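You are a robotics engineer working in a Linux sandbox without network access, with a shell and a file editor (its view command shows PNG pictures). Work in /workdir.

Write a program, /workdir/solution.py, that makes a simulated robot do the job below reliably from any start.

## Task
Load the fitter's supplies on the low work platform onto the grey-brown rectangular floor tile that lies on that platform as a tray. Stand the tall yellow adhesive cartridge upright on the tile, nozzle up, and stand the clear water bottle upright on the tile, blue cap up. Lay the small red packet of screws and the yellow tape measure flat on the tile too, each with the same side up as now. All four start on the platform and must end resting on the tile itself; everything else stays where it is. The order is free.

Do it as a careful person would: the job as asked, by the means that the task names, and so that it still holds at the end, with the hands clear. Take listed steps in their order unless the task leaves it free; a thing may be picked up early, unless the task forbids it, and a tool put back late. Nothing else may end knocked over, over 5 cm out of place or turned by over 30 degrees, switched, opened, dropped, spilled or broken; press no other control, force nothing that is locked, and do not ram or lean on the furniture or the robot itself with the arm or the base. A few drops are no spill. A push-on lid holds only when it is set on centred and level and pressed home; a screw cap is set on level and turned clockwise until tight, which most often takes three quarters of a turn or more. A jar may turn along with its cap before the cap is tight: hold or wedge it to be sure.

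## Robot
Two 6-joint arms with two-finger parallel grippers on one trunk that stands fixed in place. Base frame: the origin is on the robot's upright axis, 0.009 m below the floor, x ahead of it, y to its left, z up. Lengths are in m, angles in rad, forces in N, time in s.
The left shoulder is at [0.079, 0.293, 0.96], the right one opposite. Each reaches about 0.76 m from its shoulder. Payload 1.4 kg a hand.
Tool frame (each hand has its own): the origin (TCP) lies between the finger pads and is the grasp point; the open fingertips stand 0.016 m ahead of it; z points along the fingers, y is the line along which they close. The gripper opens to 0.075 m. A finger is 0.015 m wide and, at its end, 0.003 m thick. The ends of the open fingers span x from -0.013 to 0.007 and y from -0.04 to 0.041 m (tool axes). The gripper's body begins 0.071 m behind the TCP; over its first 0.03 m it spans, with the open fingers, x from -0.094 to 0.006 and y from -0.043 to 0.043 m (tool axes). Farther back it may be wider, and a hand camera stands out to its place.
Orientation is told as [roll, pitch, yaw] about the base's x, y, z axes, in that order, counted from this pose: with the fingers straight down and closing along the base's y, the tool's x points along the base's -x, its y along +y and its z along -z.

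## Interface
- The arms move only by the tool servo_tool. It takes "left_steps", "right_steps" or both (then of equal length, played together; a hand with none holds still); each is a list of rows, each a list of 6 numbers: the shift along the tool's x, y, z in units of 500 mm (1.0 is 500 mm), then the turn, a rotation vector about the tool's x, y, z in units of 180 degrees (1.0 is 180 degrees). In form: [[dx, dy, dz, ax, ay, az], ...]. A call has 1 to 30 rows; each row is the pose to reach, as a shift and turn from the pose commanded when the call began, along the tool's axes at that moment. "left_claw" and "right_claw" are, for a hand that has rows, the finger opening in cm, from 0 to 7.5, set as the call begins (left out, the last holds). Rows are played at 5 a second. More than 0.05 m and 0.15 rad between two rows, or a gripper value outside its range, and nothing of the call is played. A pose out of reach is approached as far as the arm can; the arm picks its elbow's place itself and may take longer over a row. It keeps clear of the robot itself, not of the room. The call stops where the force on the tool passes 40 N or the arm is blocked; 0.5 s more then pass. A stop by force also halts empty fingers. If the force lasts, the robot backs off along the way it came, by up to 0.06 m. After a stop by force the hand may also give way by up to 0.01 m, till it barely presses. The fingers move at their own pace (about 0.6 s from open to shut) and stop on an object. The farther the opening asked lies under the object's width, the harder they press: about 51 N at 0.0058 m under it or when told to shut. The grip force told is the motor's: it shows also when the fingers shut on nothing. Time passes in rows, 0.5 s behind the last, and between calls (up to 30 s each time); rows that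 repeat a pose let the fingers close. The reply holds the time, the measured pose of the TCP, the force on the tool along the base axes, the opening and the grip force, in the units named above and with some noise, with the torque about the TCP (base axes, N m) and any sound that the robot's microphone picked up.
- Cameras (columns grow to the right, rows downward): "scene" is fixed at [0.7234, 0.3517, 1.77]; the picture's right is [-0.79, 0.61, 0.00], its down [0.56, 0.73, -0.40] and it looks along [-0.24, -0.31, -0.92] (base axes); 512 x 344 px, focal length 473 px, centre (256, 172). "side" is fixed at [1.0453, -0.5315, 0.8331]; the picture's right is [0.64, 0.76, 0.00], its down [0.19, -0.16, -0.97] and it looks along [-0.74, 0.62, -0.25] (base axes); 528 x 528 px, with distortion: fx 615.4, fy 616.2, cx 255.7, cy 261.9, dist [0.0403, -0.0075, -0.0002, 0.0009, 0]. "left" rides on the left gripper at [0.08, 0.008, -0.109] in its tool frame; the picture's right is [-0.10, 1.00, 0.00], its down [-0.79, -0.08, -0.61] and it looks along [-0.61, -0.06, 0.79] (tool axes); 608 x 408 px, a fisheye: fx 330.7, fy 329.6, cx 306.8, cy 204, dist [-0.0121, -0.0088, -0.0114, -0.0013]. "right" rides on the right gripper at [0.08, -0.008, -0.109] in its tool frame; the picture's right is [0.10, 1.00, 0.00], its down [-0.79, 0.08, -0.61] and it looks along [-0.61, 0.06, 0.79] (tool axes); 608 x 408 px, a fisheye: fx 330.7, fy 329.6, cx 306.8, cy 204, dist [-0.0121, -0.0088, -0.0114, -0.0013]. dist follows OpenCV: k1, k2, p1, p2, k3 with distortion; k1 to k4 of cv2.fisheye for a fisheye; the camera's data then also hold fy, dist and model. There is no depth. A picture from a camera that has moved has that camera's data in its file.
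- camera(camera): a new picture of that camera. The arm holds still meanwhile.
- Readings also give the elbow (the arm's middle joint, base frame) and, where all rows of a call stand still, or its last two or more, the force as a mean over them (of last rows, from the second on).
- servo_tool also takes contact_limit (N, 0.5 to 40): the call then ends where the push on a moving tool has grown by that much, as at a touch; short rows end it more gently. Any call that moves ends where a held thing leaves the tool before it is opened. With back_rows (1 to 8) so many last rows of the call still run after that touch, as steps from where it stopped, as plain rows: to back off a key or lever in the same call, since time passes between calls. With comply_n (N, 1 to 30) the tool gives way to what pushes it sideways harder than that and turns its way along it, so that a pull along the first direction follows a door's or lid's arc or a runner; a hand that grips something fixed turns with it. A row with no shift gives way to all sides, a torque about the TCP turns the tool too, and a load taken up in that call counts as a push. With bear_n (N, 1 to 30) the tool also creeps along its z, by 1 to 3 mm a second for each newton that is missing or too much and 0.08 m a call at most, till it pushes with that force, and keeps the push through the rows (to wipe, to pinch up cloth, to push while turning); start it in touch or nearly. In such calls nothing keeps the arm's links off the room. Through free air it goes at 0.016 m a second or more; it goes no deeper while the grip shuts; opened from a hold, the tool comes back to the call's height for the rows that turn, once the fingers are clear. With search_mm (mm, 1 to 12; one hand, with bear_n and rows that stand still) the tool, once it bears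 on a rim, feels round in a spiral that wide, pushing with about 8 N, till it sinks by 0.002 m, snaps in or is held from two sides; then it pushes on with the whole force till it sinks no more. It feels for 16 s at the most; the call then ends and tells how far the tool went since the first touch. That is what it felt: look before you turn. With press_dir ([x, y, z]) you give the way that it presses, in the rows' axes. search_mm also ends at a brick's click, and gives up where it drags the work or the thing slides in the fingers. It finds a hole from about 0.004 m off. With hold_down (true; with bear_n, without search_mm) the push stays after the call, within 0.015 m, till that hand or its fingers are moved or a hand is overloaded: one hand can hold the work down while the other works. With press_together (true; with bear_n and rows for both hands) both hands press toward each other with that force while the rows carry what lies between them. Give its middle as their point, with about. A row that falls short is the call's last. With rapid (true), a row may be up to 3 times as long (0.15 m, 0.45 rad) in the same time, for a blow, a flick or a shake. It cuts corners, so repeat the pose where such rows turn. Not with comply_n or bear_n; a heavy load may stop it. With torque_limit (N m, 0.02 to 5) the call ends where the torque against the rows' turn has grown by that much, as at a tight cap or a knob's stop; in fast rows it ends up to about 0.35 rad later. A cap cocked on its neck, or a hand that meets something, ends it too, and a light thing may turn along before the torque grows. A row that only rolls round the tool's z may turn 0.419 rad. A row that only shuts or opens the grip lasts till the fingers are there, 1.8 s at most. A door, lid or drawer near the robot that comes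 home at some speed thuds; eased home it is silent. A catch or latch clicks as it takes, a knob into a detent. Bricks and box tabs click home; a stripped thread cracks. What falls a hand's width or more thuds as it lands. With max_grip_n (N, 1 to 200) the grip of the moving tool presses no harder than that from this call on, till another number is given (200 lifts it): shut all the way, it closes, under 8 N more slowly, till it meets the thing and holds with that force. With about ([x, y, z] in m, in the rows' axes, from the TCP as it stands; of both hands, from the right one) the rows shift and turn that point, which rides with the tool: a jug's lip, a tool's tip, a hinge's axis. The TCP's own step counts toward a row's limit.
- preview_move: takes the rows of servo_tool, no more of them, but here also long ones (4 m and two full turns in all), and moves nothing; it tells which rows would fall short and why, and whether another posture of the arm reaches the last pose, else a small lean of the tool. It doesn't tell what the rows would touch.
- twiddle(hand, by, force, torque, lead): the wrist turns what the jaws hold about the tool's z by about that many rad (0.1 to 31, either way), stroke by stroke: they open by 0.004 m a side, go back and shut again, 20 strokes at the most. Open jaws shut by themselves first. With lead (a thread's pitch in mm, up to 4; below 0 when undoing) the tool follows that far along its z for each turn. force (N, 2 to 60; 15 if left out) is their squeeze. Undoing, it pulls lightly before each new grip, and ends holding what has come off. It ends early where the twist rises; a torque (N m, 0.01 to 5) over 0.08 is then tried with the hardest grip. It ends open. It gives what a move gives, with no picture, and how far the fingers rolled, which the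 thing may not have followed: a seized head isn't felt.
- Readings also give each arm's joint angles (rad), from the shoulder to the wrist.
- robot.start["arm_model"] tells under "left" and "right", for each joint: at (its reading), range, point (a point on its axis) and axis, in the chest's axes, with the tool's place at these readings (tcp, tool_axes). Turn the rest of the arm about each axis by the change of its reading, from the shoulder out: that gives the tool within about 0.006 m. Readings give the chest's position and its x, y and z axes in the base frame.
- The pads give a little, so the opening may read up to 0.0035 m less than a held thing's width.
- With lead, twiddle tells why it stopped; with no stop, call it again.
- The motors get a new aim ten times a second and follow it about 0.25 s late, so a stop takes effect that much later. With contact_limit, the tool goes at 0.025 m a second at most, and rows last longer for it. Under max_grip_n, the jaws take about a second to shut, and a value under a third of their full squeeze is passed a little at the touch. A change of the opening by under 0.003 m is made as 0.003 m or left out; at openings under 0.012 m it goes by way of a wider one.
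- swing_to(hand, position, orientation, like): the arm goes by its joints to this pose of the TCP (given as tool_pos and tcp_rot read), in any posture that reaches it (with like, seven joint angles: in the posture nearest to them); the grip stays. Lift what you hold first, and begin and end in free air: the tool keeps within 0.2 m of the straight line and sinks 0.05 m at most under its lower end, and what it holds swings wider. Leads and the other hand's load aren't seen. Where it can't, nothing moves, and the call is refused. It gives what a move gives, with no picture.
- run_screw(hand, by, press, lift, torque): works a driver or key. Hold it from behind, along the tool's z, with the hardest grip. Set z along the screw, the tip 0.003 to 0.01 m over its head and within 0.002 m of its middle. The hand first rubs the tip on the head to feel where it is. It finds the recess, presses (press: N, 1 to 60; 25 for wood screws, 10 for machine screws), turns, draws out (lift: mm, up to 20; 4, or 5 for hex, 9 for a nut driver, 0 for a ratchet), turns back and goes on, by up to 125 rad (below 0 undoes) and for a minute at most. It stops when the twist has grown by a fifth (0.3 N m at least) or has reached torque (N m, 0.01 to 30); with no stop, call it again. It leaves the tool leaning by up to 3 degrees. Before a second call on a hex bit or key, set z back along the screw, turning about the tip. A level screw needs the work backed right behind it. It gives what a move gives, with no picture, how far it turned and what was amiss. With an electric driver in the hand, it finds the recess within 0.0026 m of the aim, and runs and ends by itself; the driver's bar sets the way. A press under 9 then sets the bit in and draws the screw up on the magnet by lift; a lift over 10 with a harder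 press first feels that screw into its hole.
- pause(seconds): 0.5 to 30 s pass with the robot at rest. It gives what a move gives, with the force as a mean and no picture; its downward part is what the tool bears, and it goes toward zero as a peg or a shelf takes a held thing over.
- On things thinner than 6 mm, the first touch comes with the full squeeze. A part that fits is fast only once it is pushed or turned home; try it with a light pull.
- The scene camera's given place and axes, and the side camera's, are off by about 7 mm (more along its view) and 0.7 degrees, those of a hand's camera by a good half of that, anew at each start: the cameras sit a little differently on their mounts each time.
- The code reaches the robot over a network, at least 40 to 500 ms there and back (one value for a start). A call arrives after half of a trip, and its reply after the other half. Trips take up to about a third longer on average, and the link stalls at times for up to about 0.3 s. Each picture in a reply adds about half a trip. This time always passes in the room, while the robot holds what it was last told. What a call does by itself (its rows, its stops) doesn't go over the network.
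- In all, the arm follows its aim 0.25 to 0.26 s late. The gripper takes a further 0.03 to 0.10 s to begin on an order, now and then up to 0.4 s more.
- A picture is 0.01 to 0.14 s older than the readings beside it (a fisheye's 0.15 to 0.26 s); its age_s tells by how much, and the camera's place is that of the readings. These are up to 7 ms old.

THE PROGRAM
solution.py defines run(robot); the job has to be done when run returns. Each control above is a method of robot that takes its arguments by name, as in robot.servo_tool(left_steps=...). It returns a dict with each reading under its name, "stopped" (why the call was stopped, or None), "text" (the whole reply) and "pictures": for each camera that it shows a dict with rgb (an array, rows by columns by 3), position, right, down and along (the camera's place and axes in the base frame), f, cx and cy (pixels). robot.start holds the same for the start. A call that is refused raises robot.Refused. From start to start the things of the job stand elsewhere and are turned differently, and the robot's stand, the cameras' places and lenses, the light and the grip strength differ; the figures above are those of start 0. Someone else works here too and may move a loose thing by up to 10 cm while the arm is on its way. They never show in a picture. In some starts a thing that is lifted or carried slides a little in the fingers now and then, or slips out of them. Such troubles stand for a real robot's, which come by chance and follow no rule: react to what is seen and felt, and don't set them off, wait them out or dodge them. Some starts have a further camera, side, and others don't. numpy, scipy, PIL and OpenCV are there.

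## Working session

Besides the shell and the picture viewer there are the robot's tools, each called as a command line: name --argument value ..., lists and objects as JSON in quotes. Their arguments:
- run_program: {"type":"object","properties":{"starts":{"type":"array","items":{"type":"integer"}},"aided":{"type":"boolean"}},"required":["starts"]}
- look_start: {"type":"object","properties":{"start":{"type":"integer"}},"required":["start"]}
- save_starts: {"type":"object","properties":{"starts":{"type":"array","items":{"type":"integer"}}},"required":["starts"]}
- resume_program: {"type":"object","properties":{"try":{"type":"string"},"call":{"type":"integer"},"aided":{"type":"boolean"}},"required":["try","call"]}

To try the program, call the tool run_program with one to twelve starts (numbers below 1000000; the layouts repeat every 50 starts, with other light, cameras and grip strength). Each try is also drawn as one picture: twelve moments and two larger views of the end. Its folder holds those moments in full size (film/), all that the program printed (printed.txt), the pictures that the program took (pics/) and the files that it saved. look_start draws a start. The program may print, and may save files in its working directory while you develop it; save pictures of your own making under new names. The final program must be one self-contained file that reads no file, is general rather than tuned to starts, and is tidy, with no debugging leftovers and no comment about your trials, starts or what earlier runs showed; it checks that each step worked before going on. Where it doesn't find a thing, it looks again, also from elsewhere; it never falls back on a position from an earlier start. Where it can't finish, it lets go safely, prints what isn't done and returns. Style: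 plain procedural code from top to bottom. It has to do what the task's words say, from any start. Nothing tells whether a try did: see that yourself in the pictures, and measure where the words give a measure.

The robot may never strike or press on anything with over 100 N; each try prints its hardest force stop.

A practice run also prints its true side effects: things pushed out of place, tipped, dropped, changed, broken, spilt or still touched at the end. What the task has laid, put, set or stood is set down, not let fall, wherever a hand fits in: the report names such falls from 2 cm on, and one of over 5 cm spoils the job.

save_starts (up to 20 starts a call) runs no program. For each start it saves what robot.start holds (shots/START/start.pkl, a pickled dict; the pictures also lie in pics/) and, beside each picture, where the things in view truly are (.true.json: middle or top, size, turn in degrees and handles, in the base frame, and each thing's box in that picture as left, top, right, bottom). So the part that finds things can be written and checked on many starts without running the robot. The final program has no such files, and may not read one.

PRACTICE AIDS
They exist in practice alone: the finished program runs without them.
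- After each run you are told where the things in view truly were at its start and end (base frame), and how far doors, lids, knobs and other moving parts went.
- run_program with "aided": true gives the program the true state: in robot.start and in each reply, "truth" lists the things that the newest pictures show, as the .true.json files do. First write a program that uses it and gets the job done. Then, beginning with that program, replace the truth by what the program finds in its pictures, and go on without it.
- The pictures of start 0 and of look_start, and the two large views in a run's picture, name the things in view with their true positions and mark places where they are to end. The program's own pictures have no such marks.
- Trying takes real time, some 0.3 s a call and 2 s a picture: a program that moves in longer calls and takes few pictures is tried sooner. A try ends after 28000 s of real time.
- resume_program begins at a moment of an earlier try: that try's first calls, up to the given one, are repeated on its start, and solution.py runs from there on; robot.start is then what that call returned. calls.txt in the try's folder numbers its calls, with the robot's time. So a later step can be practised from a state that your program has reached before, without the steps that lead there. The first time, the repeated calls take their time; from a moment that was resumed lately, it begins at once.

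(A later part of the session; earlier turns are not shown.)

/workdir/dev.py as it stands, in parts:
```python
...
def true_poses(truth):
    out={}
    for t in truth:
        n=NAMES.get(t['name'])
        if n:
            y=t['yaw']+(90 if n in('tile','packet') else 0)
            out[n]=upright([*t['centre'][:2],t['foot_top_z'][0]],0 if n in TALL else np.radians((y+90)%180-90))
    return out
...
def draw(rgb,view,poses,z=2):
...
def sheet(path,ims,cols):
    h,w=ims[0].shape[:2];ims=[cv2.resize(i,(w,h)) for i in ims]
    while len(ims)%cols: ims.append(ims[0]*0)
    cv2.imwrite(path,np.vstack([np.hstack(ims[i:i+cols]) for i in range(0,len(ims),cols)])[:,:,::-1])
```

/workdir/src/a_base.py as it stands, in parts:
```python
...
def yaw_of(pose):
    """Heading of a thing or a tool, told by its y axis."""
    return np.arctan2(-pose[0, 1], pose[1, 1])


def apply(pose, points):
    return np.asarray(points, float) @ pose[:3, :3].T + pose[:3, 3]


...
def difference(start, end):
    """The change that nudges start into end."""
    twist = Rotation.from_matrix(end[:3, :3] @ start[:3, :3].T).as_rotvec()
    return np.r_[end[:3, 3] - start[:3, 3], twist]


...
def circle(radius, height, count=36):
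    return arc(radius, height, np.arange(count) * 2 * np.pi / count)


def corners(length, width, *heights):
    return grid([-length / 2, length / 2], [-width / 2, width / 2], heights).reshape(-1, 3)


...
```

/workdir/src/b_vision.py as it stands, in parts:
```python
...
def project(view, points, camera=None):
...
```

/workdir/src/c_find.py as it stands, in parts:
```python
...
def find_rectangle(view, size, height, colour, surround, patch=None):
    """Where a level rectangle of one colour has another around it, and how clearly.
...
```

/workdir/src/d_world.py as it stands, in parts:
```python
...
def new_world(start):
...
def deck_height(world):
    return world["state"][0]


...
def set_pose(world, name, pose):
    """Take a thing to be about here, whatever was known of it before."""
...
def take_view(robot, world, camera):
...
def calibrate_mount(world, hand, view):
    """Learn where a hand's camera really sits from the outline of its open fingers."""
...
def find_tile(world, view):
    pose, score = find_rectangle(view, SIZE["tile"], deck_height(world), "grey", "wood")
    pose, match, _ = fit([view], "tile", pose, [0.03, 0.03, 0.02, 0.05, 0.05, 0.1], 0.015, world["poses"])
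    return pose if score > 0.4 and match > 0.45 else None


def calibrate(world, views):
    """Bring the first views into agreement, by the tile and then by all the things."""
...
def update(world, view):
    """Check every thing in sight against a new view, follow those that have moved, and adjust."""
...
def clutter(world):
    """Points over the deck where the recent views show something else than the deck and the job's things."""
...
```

```bash
cd /workdir && cat src/e_plan.py dev.py ed.py tl.py t_plan.py
```

```text
# ---------------------------------------------------------------- planning

# For each thing: the TCP's height on it, the opening to take it with, the squeeze in N, the tilts
# of the hand in degrees (the favourite first) and the halts on the way in, as (back, up) from the grasp.
GRASP = {
    "tape": {"height": 0.024, "opening": 0.075, "squeeze": 40, "tilts": (20, 10, 0, 26, 32, 37, 42),
             "halts": ((0.02, 0.11), (0.0, 0.043))},
    "packet": {"height": 0.0215, "opening": 0.064, "squeeze": 20, "tilts": (20, 10, 0, 26, 32, 37, 42),
               "halts": ((0.02, 0.11), (0.0, 0.045))},
    "cartridge": {"height": 0.175, "opening": 0.075, "squeeze": 35, "tilts": (40, 30, 20, 50, 60),
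                  "halts": ((0.05, 0.095), (0.035, 0.035))},
    "bottle": {"height": 0.214, "opening": 0.060, "squeeze": 40, "tilts": (35, 25, 15, 45, 55),
               "halts": ((0.03, 0.065), (0.01, 0.030))},
}
TRAVEL_HEIGHT = 0.31  # of the TCP over the deck: the hand passes over everything
ROBOT_BEAM = grid([0.17], np.arange(-0.42, 0.42, 0.01), np.arange(0.80, 0.90, 0.01)).reshape(-1, 3)
LEAST_SPARE = 0.008  # of an arm's reach


def surface(name):
    """Points on a thing's surface, in its own frame."""
    length, width, height = SIZE[name]
    levels = np.linspace(0, height, round(height / 0.009) + 1)
    if name in TALL:
        return np.vstack([circle(np.interp(level, *PROFILE[name]), level, 20) for level in levels])
    if name == "tape":
        return rounded_block(length, height)
    sides = [np.linspace(-side / 2, side / 2, round(side / 0.007)) for side in (length, width)]
    return grid(*sides, levels).reshape(-1, 3)


def obstacles(world, without):
    things = [apply(pose, surface(name)) for name, pose in world["poses"].items() if name not in (without, "tile")]
    return cKDTree(np.vstack([ROBOT_BEAM, world["clutter"], *things]))


def hand_balls(opening):
    """The gripper and its camera as balls in the tool frame: x, y, z and radius."""
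    balls = []
    for z, front, thickness in [(0.014, -0.007, 0.003), (0.005, -0.015, 0.004), (-0.005, -0.023, 0.006),
                                (-0.015, -0.030, 0.008), (-0.027, -0.040, 0.013), (-0.040, -0.058, 0.018),
                                (-0.052, -0.088, 0.023), (-0.066, -0.088, 0.023)]:
        for share, side in itertools.product((0.0, 0.33, 0.67, 1.0), (-1, 1)):
            out = opening / 2 + thickness * (1 - 0.5 * share ** 2) - 0.002
            balls.append([0.005 + share * (front - 0.005), side * out, z, 0.002])
    balls += [[x, y, -0.082, 0.02] for x in (-0.078, -0.044, -0.01) for y in (-0.027, 0.0, 0.027)]
    balls += [[-0.044, 0.0, z, 0.033] for z in (-0.115, -0.145, -0.175)]
    balls += [[x, 0.0, -0.122, 0.012] for x in (0.0, 0.02, 0.04, 0.06)]
    return np.array(balls + [[0.088, y, -0.119, 0.018] for y in (-0.008, 0.008)])


def clearance(hand, tools, opening, tree):
    """For each tool pose: the gap between the arm and the obstacles (up to 4 cm), and the spare reach."""
    tools = np.asarray(tools)
    arm, balls = posture(hand, tools), hand_balls(opening)
    elbow, knuckle, wrist = arm["points"][2:5]
    links = [wrist + 0.06 * arm["axes"][4]] + [knuckle + share * (elbow - knuckle) for share in (0, 0.2, 0.4)]
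    middles = np.concatenate([balls[:, :3] @ tools[:, :3, :3].transpose(0, 2, 1) + tools[:, None, :3, 3],
                              np.stack(links, 1)], 1)
    gaps = tree.query(middles, distance_upper_bound=0.085)[0] - np.r_[balls[:, 3], [0.045] * len(links)]
    return np.minimum(gaps.min(1), 0.04), arm["spare"]


def way_in(world, name, grasp):
    """The poses from travel height down to a grasp, ending with it."""
    yaw = yaw_of(grasp)
    halts = [shifted(grasp, turn([0, 0, yaw]) @ [-back, 0, up]) for back, up in GRASP[name]["halts"]]
    x, y = halts[0][:2, 3]
    return [frame([max(x, 0.36), y, deck_height(world) + TRAVEL_HEIGHT], grasp[:3, :3]), *halts, grasp]


def rate_way(world, hand, name, grasp, tree):
    """A score for going to a grasp or leaving it; minus infinity where that is not safe."""
    if posture(hand, grasp)["spare"] < LEAST_SPARE:
        return -np.inf
    way = way_in(world, name, grasp)
    high = between(way[0], way[1], (0, 0.25, 0.5, 0.75, 1))
    gaps, spare = clearance(hand, high + between(way[-2], grasp, (0, 0.5, 1)), GRASP[name]["opening"], tree)
    gap = min(gaps[:len(high)].min() - 0.008, gaps.min())
    if gap < 0.002 or spare.min() < LEAST_SPARE:
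        return -np.inf
    return -3 * np.exp(-gap / 0.008) - 3 * np.exp(-spare.min() / 0.008)


def grasps(world, name, tree):
    """All safe ways to take a thing where it is. In each, hold is the tool's pose in the thing's frame."""
    pose, spec = world["poses"][name], GRASP[name]
    options = []
    for hand in HANDS:
        ahead = bearing(hand, pose[:3, 3]) - yaw_of(pose)
        if name in TALL:
            yaws, shifts, leans = ahead + np.radians(np.arange(-60, 61, 15)), (0.0,), (0,)
        elif name == "tape":
            yaws, shifts, leans = np.radians([0, 90, 180, 270]), (0.0,), (0,)
        else:
            yaws, shifts, leans = np.radians([0, 180]), (0.0, -0.007, 0.007, -0.014, 0.014), (0, -5, 5, -10, 10)
        for yaw, tilt, shift, lean in itertools.product(yaws, spec["tilts"], shifts, np.radians(leans)):
            position = turn([0, 0, yaw]) @ [shift - (0.002 if name in TALL else 0.007), 0, spec["height"]]
            grasp = tool_pose(position + [0, 0, 0.03 * abs(lean)], yaw, np.radians(tilt), lean)
            score = (rate_way(world, hand, name, pose @ grasp, tree) - abs(tilt - spec["tilts"][0]) / 50
                     - 25 * abs(shift) - 6 * abs(lean) - 0.5 * (1 - np.cos(yaw - ahead)))
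            if score > -np.inf:
                options.append({"name": name, "hand": hand, "grasp": grasp, "score": score,
                                "hold": tool_pose(position, yaw, np.radians(tilt))})
    return sorted(options, key=lambda option: -option["score"])


def many_upright(positions, yaws):
    poses = np.tile(np.eye(4), (len(yaws), 1, 1))
    poses[:, :3, :3], poses[:, :3, 3] = Rotation.from_rotvec(np.outer(yaws, [0, 0, 1])).as_matrix(), positions
    return poses


def arrange(world, order, hands):
    """Places on the tile for the things still to be loaded, in this order and by these hands.

    An evolutionary search keeps wide the gaps between the things, to the tile's edges, to the limit
    of reach, and between the tall things and a hand that later lays a flat one.
    """
    tile, count = world["poses"]["tile"], 700
    hand_discs = (np.array([[x, y, 0.0] for x in (0.005, -0.03, -0.06) for y in (-0.032, 0.032)]
                           + [[x, 0.0, 0.0] for x in (0.005, -0.10, -0.14)]), 0.028)

    def placed(poses, discs):
        return discs[0] @ poses[:, :3, :3].transpose(0, 2, 1) + poses[:, None, :3, 3], discs[1]

    def gap(first, second):
        apart = first[0][:, :, None, :2] - second[0][:, None, :, :2]
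        return np.sqrt(np.sum(apart ** 2, -1).min((1, 2))) - first[1] - second[1]

    def rate(layouts):
        there = {name: placed(pose[None], footprint(name)) for name, pose in world["poses"].items()
                 if name in THINGS and name not in order}
        margins, poses = [], {}
        for name, (u, v, yaw) in zip(order, layouts.transpose(1, 2, 0)):
            positions = apply(tile, np.c_[u, v, np.full(len(u), SIZE["tile"][2])])
            poses[name] = many_upright(positions, yaw)
            discs = placed(poses[name], footprint(name))
            margins.append(-outside(tile, SIZE["tile"], discs[0]).max(1) - discs[1] - 0.004 * (name in TALL))
            hold = tool_pose([-0.005, 0, GRASP[name]["height"]], 0.0, np.radians(max(GRASP[name]["tilts"]) - 4))
            spares = []
            for hand in hands[name]:
                facing = many_upright(positions, bearing(hand, positions.T)) if name in TALL else poses[name]
                spares.append(posture(hand, facing @ hold)["spare"])
            margins.append(1.5 * (np.max(spares, 0) - LEAST_SPARE))
            for other in there:
                margins.append(gap(discs, there[other]) - 0.002 - 0.014 * (name in TALL and other in TALL))
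                if other in TALL and name not in TALL:
                    margins.append(gap(placed(poses[name], hand_discs), there[other]) - 0.002)
            there[name] = discs
        return np.exp(-np.array(margins) / 0.004).sum(0), np.min(margins, 0), poses

    random = np.random.default_rng(0)
    extent = np.array([0.045, 0.10, 1.0])
    finalists = []
    for _ in range(6):
        layouts = random.uniform(-1, 1, (count, len(order), 3)) * extent
        for step in np.geomspace(0.4, 0.01, 22):
            elite = layouts[np.argsort(rate(layouts)[0])[:count // 20]]
            noise = random.normal(0, step, layouts.shape) * (random.random((count, len(order), 1)) < 0.6)
            layouts = np.tile(elite, (20, 1, 1)) + noise * extent
            layouts[:len(elite)] = elite
        finalists.append(layouts[0])
    cost, margin, poses = rate(np.array(finalists))
    return {name: poses[name][cost.argmin()] for name in order}, margin[cost.argmin()]


def best_transfer(world, options, places, tree):
    """The best pair of a grasp and one of the places, which come with a score each; None if there is none."""
    best = None
    for option, (place, bonus) in itertools.product(options, places):
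        name, hand, hold = option["name"], option["hand"], option["hold"]
        heading = bearing(hand, place[:3, 3]) if name in TALL else yaw_of(place)
        for twist in np.radians((0, -15, 15, -30, 30, -50, 50) if name in TALL else (0, -6, 6)):
            score = option["score"] + bonus - abs(twist) * (0.3 if name in TALL else 3.0)
            if best is None or score > best["score"]:
                target = upright(place[:3, 3], heading + twist - yaw_of(hold))
                score += rate_way(world, hand, name, target @ hold, tree)
                if score > (-np.inf if best is None else best["score"]):
                    best = {**option, "score": score, "target": target}
    return best


def resting_places(world, name, hand, tree):
    """Free places on the deck from which this hand can take a thing with any tilt, with their scores."""
    sides = [np.arange(0.06 - side / 2, side / 2 - 0.06, 0.02) for side in SIZE["deck"][:2]]
    spots = apply(world["deck"], grid(*sides, [0.0]).reshape(-1, 3))
    free = (outside(world["poses"]["tile"], SIZE["tile"], spots) > 0.058) & (tree.query(spots + [0, 0, 0.02])[0] > 0.065)
    hold = tool_pose([0, 0, GRASP[name]["height"]], 0.0, np.radians(max(GRASP[name]["tilts"])))
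    places = []
    for spot in spots[free]:
        place = upright(spot, bearing(hand, spot))
        distance = np.linalg.norm(spot - world["poses"][name][:3, 3])
        places.append((place, rate_way(world, hand, name, place @ hold, tree) - 3 * distance))
    return sorted((entry for entry in places if entry[1] > -np.inf), key=lambda entry: -entry[1])[:25]


def plan_next(world, waiting):
    """The next transfer: onto the tile if any thing can go there, else to a place where it is easier to take."""
    world["clutter"] = clutter(world)
    trees = {name: obstacles(world, name) for name in waiting if name in world["poses"]}
    hands = dict.fromkeys(waiting, HANDS)
    for name in trees:
        hands[name] = sorted({option["hand"] for option in grasps(world, name, cKDTree(ROBOT_BEAM))}) or HANDS
    detours = []
    for name, tree in trees.items():
        options = grasps(world, name, tree)
        if not options:
            continue
        order = [name] + [other for other in waiting if other != name]
        places, margin = arrange(world, order, {**hands, name: sorted({option["hand"] for option in options})})
        plan = best_transfer(world, options, [(places[name], 0.0)], tree) if margin > 0.002 else None
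        if plan is not None:
            return plan
        detours.append((name, options, order))
    for name, options, order in detours:
        place = arrange(world, order, dict.fromkeys(order, HANDS))[0][name]
        hand = "left" if place[1, 3] > 0 or abs(yaw_of(place) - bearing("left", place[:3, 3])) < 0.35 else "right"
        plan = (best_transfer(world, options, [(place, 0.0)], trees[name])
                or best_transfer(world, options, resting_places(world, name, hand, trees[name]), trees[name]))
        if plan is not None:
            return plan
    return None


def carry_path(world, plan, start, hold):
    """A low way for a held thing from the tool pose start to just over its target, around what is in the way."""
    name, hand = plan["name"], plan["hand"]
    tree, end = obstacles(world, name), plan["target"] @ hold
    load = apply(np.linalg.inv(hold), surface(name)[::3])
    detours = grid(np.arange(-0.16, 0.17, 0.04), np.arange(-0.16, 0.17, 0.04), [0.0]).reshape(-1, 3)
    choices = itertools.product((0.032, 0.045, 0.06, 0.075, 0.10, 0.26), detours)
    best, best_gap = None, -np.inf
    for lift, detour in sorted(choices, key=lambda choice: choice[0] + 0.12 * np.linalg.norm(choice[1])):
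        first, last = (shifted(pose, [0, 0, deck_height(world) + lift + hold[2, 3] - pose[2, 3]]) for pose in (start, end))
        middle = shifted(between(first, last, [0.5])[0], detour)
        tools = np.array(between(first, middle, np.linspace(0.1, 1, 10)) + between(middle, last, np.linspace(0.1, 0.9, 9)))
        if posture(hand, np.array([first, *tools, last]))["spare"].min() < LEAST_SPARE / 2:
            continue
        if outside(world["deck"], SIZE["deck"], middle[:3, 3]) > -0.03:
            continue
        points = load @ tools[:, :3, :3].transpose(0, 2, 1) + tools[:, None, :3, 3]
        gap = min(clearance(hand, tools, SIZE[name][1], tree)[0].min(),
                  tree.query(points, distance_upper_bound=0.04)[0].min())
        if gap > best_gap + 0.001:
            best, best_gap = [first, middle, last], gap
        if best_gap > 0.016:
            break
    return best if best_gap > 0.004 else None


import glob,pickle,time,sys
exec(''.join(open(f).read() for f in sorted(glob.glob('/workdir/src/*.py'))))
np.set_printoptions(precision=4,suppress=True,linewidth=170)
NAMES={'grab adhesive cartridge':'cartridge','old floor tile':'tile','water bottle':'bottle','long screws packet':'packet','tape measure':'tape'}
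def true_poses(truth):
    out={}
    for t in truth:
        n=NAMES.get(t['name'])
        if n:
            y=t['yaw']+(90 if n in('tile','packet') else 0)
            out[n]=upright([*t['centre'][:2],t['foot_top_z'][0]],0 if n in TALL else np.radians((y+90)%180-90))
    return out
def read_pose(r,h): return frame(r[h+'_tool_pos'],Rotation.from_euler('xyz',r[h+'_tcp_rot']).as_matrix()@FINGERS_DOWN)
def draw(rgb,view,poses,z=2):
    im=cv2.resize((255*(rgb/255)**0.7).astype(np.uint8),None,fx=z,fy=z,interpolation=cv2.INTER_CUBIC)
    for n,P in poses.items():
        if P is None: continue
        e=trace(view,n,P,4,{k:v for k,v in poses.items() if v is not None})[0]
        for c,o in outlines(n,apply(np.linalg.inv(P),view['pose'][:3,3])):
            o=np.vstack([np.linspace(a,b,8) for a,b in zip(o[:-1],o[1:])])
            cv2.polylines(im,[((project(view,apply(P,o))+.5)*z*8-4).astype(np.int32)],False,(0,255,0),1,cv2.LINE_AA,3)
        for u in e[:,3:5]: cv2.circle(im,tuple(((u+.5)*z).astype(int)),1,(255,0,255),-1)
    return im
def sheet(path,ims,cols):
    h,w=ims[0].shape[:2];ims=[cv2.resize(i,(w,h)) for i in ims]
    while len(ims)%cols: ims.append(ims[0]*0)
    cv2.imwrite(path,np.vstack([np.hstack(ims[i:i+cols]) for i in range(0,len(ims),cols)])[:,:,::-1])
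import glob
def _find(a):
    fs=[f for f in sorted(glob.glob('/workdir/src/*.py')) if a in open(f).read()]
    assert len(fs)==1 and open(fs[0]).read().count(a)==1,(a,fs)
    return fs[0]
def sub(a,b):
    f=_find(a);s=open(f).read();open(f,'w').write(s.replace(a,b))
def func(name,new):
    import re
    f=_find('def '+name+'(');s=open(f).read();i=s.index('def '+name+'(')
    m=re.search(r'\n\n\n(?=\S)',s[i:]);j=i+m.end() if m else len(s)
    open(f,'w').write(s[:i]+(new.strip('\n')+'\n\n\n' if new else '')+s[j:])
import json,glob,pickle,numpy as np
def truth(s):
    d={}
    for f in glob.glob(f'shots/{s}/pics/*.true.json'):
        for t in json.load(open(f))['things']:
            if t['name']!='wall plug': d[t['name']]=t
    return d
def start(s): return pickle.load(open(f'shots/{s}/start.pkl','rb'))
from dev import *
from tl import truth,start
for s in [int(a) for a in sys.argv[1:]] or range(20):
    w=new_world(start(s));T=truth(s);TP=true_poses(T.values());w['state'][0]=TP['tile'][2,3];w['poses']=dict(TP)
    t=time.time()
    hands={n:sorted({o['hand'] for o in grasps(w,n,cKDTree(ROBOT_BEAM))}) for n in THINGS};t1=time.time()-t
    w['clutter']=np.zeros((0,3));ok=[n for n in THINGS if grasps(w,n,obstacles(w,n))]
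    P,m=arrange(w,list(THINGS),hands)
    print(s,'%.1f %.1f'%(t1,time.time()-t),'m %.1f'%(m*1000),''.join(n[0] for n in ok),*[(n[0],''.join(h[0] for h in hands[n]),*(1000*(np.linalg.inv(TP['tile'])@P[n])[:2,3]).round().astype(int).tolist(),*([] if n in TALL else [round(np.degrees(yaw_of(P[n])-yaw_of(TP['tile'])))])) for n in THINGS])
```

View /workdir/start0/pics/000_scene.png

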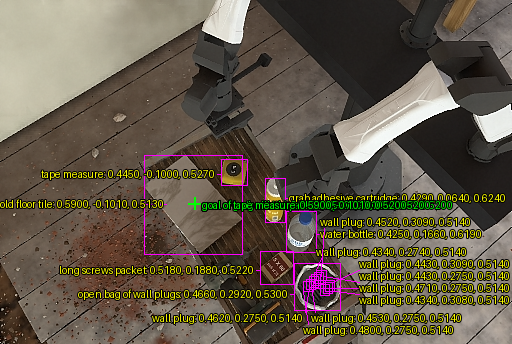

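```bash
cd /workdir && cat solution.py && python -c "
import pickle
L=pickle.load(open('runs/003_start1/log.pkl','rb'))
for i,(n,k,r) in enumerate(L): print(i,n,k.get('camera',''),list(k.keys()) if n!='camera' else '')
"
```

```text
import numpy as np, pickle, time
from scipy.spatial.transform import Rotation as Rot
DOWN=np.diag([-1.,1,-1])
LOG=[]
def pose(r,h):
    return np.array(r[h+'_tool_pos']),Rot.from_euler('xyz',r[h+'_tcp_rot']).as_matrix()@DOWN
def ori(yaw,tilt,roll=0):
    return Rot.from_euler('ZXY',[yaw,roll,-tilt],degrees=True).as_matrix()@DOWN
def run(robot):
    r=robot.start; LOG.append(('start',{},r))
    T={t['name'].split()[-1]:t for t in r['truth']}
    cmd={h:pose(r,h) for h in ('left','right')}
    def call(n,**k):
        r=getattr(robot,n)(**k); LOG.append((n,k,r)); return r
    def go(h,p,R,**k):
        p=np.array(p,float)
        p0,R0=cmd[h]
        d=R0.T@(p-p0); w=Rot.from_matrix(R0.T@R).as_rotvec()
        n=int(max(np.linalg.norm(d)/0.03,np.linalg.norm(w)/0.12))+1
        rows=[list(np.r_[d*f/0.5,w*f/np.pi]) for f in np.arange(1,n+1)/n]
        r=call('servo_tool',**{h+'_steps':rows+rows[-1:]*2},**k)
        cmd[h]=(p,R)
        pm,Rm=pose(r,h)
        if np.linalg.norm(pm-p)>0.015 or r['stopped']: print(h,p,pm-p,r['stopped'])
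        return r
    def park(h):
        s=1 if h=='left' else -1
        go(h,[0.28,0.52*s,0.86],ori(45*s,0))
    for h in cmd:
        go(h,np.r_[cmd[h][0][:2],0.86],DOWN); park(h)
    r=call('camera',camera='scene')
    T.update({t['name'].split()[-1]:t for t in r['truth']})
    C={k:np.array(v['centre']) for k,v in T.items()}
    z0=C['tile'][2]-0.004
    def look(h,p,yaw,tilt):
        go(h,p,ori(yaw,tilt)); call('camera',camera=h)
    def az(h,p): return np.degrees(np.arctan2(p[1]-(0.3 if h=='left' else -0.3),p[0]-0.06))
    def back(p,yaw,d,z): return [p[0]-d*np.cos(np.radians(yaw)),p[1]-d*np.sin(np.radians(yaw)),z0+z]
    for h in ('right','left'):
        s=1 if h=='left' else -1
        x,y=C['tile'][:2]
        look(h,[x-0.17,y+0.08+0.1*s,z0+0.36],-10*s,5)
        look(h,[x-0.13,y+0.06+0.08*s,z0+0.31],-55*s,0)
        look(h,[x-0.18,y+0.10,z0+0.30],-15*s,15)
        a=az(h,C['bottle'])
        look(h,back(C['bottle'],a,0.05,0.275),a,35)
        if h=='right':
            a=az(h,C['cartridge'])
            look(h,back(C['cartridge'],a,0.06,0.28),a,35)
            look(h,back(C['cartridge'],a,0.06,0.22),a,40)
            go(h,back(C['cartridge'],a,0.06,0.28),ori(a,35))
            a=az(h,C['measure']); a=a+(T['measure']['yaw']-a+45)%90-45
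            look(h,back(C['measure'],a,0.04,0.28),a,5)
            if np.linalg.norm((C['measure']-C['cartridge'])[:2])>0.14:
                look(h,back(C['measure'],a,0.035,0.11),a,25)
                look(h,back(C['measure'],a,0.01,0.07),a,25)
                go(h,back(C['measure'],a,0.04,0.30),ori(a,10))
        else:
            a=az(h,C['packet'])
            look(h,back(C['packet'],a,0.07,0.28),a,10)
        park(h)
    pickle.dump(LOG,open('log.pkl','wb'))
0 start  []
1 servo_tool  ['left_steps']
2 servo_tool  ['left_steps']
3 servo_tool  ['right_steps']
4 servo_tool  ['right_steps']
5 camera scene 
6 servo_tool  ['right_steps']
7 camera right 
8 servo_tool  ['right_steps']
9 camera right 
10 servo_tool  ['right_steps']
11 camera right 
12 servo_tool  ['right_steps']
13 camera right 
14 servo_tool  ['right_steps']
15 camera right 
16 servo_tool  ['right_steps']
17 camera right 
18 servo_tool  ['right_steps']
19 servo_tool  ['right_steps']
20 camera right 
21 servo_tool  ['right_steps']
22 camera right 
23 servo_tool  ['right_steps']
24 camera right 
25 servo_tool  ['right_steps']
26 servo_tool  ['right_steps']
27 servo_tool  ['left_steps']
28 camera left 
29 servo_tool  ['left_steps']
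30 camera left 
31 servo_tool  ['left_steps']
32 camera left 
33 servo_tool  ['left_steps']
34 camera left 
35 servo_tool  ['left_steps']
36 camera left 
37 servo_tool  ['left_steps']
```

```bash
cd /workdir && cat > t_per.py <<'EOF'
from dev import *
class R:
    def camera(s,camera): return s.r
def err(w,TP):
    s=''
    for n,P in w['poses'].items():
        if n not in TP: continue
        d=difference(TP[n],P);per=np.pi/2 if n=='tape' else np.pi
        s+=' %s(%.0f %.0f %.0f%s)'%(n[:2],*(d[:3]*1000),'' if n in TALL else ' %.1f°'%np.degrees((d[5]+per/2)%per-per/2))
    return s
for f in sys.argv[1:]:
    L=pickle.load(open(f+'/log.pkl','rb'));st=L[0][2];w=new_world(st);rb=R()
    T={t['name']:t for t in st['truth']}
    pics=[]
    for n,k,r in L:
        if 'truth' in r: T.update({t['name']:t for t in r['truth']})
        if n=='camera': pics.append((k['camera'],r,last,true_poses(T.values())))
        else: last=r
    def tv(p):
        rb.r=p[1];w['reading']=p[2];return take_view(rb,w,p[0])
    t=time.time()
    ri=[i for i,p in enumerate(pics) if p[0]=='right'];li=[i for i,p in enumerate(pics) if p[0]=='left']
    ms=[calibrate_mount(w,h,tv((h,st,st))) for h in HANDS]
    sc=tv(pics[0]);tile=find_tile(w,sc)
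    if tile is None: print(f,'no tile');continue
    w['state'][0]=tile[2,3];set_pose(w,'tile',tile)
    first=[0]+ri[:2]+li[:2]
    views=[sc]+[tv(pics[i]) for i in first[1:]]
    ok=calibrate(w,views);w['views']=views
    print(f,ms,ok,'%.1fs'%(time.time()-t),err(w,pics[0][3]))
    t=time.time()
    deck,s=find_rectangle(sc,SIZE['deck'],deck_height(w),'wood','grey',w['poses']['tile']);w['deck']=deck
    cl=clutter(w);print('  deck',deck[:2,3],np.degrees(yaw_of(deck)),round(s,2),len(cl),'%.1fs'%(time.time()-t), [ (t['centre'],t['yaw']) for n,t in T.items() if 'platform' in n])
    ims=[]
    for i,v in zip(first,views):
        im=draw(pics[i][1]['pictures'][pics[i][0]]['rgb'],v,w['poses'],1)
        for u in project(v,cl)[::3]: cv2.circle(im,tuple(u.astype(int)),0,(0,255,255),-1)
        cv2.polylines(im,[project(v,apply(deck,corners(*SIZE['deck'][:2],0)[[0,1,3,2]])).astype(np.int32)],True,(255,0,0))
        ims.append(im)
    sheet('v/per_%s.png'%f.split('start')[-1],ims,3)
EOF
python t_per.py runs/002_start0 runs/003_start*
```

```text
runs/002_start0 [np.True_, np.True_] False 3.1s  ti(-10 3 -6 1.1°)
  deck [0.5   0.085] -6.000000000000001 0.4 9617 0.9s [([0.511, 0.046, 0.448], -96.0)]
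runs/003_start1 [np.True_, np.True_] True 14.1s  ti(1 0 0 -0.5°) bo(1 3 0) ca(1 2 0) ta(0 1 1 -0.2°) pa(1 1 0 -0.4°)
  deck [0.55 0.05] -12.0 0.39 13349 1.0s [([0.539, 0.004, 0.441], -101.0)]
runs/003_start10 [np.True_, np.True_] True 13.9s  ti(-1 1 -1 0.0°) bo(-0 1 -1) ca(-0 1 -1) ta(-0 1 -0 -0.4°) pa(-1 1 -1 -0.0°)
  deck [0.535 0.045] -12.0 0.46 14746 1.1s [([0.529, 0.003, 0.44], -101.0)]
runs/003_start13 [np.True_, np.True_] True 13.8s  ti(-1 -3 -1 -0.5°) bo(2 -0 -1) ca(1 -1 -1) ta(-0 -2 -0 0.2°) pa(2 -2 -1 -0.2°)
  deck [0.56  0.055] -10.0 0.44 13548 1.1s [([0.559, 0.019, 0.431], -99.0)]
runs/003_start19 [np.True_, np.True_] True 14.2s  ti(1 2 -1 -0.4°) bo(2 4 -1) ca(2 3 -0) ta(-0 3 -0 0.1°) pa(2 2 -0 -0.7°)
  deck [0.55 0.07] -8.0 0.42 12033 1.0s [([0.545, 0.028, 0.431], -97.0)]
runs/003_start3 [np.True_, np.True_] True 13.4s  ti(4 -5 -0 0.3°) bo(2 -5 -0) ca(3 -6 0) ta(4 -6 0 1.2°) pa(1 -5 0 0.4°)
  deck [0.505 0.1  ] -6.000000000000001 0.48 14847 1.1s [([0.5, 0.066, 0.438], -95.0)]
runs/003_start4 [np.True_, np.True_] True 13.2s  ti(1 0 -2 -0.3°) bo(2 2 -2) ca(1 1 -2) ta(-0 1 -2 0.0°) pa(2 1 -2 -0.2°)
  deck [0.46  0.085] -0.0 0.43 13201 1.0s [([0.46, 0.046, 0.433], -90.0)]
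runs/003_start8 [np.True_, np.True_] True 13.0s  ti(1 3 -1 -0.3°) bo(1 4 -1) ca(1 3 -1) ta(-0 4 -1 -0.4°) pa(1 3 -1 0.3°)
  deck [0.495 0.045] -10.0 0.49 12300 0.9s [([0.499, 0.002, 0.439], -100.0)]
```

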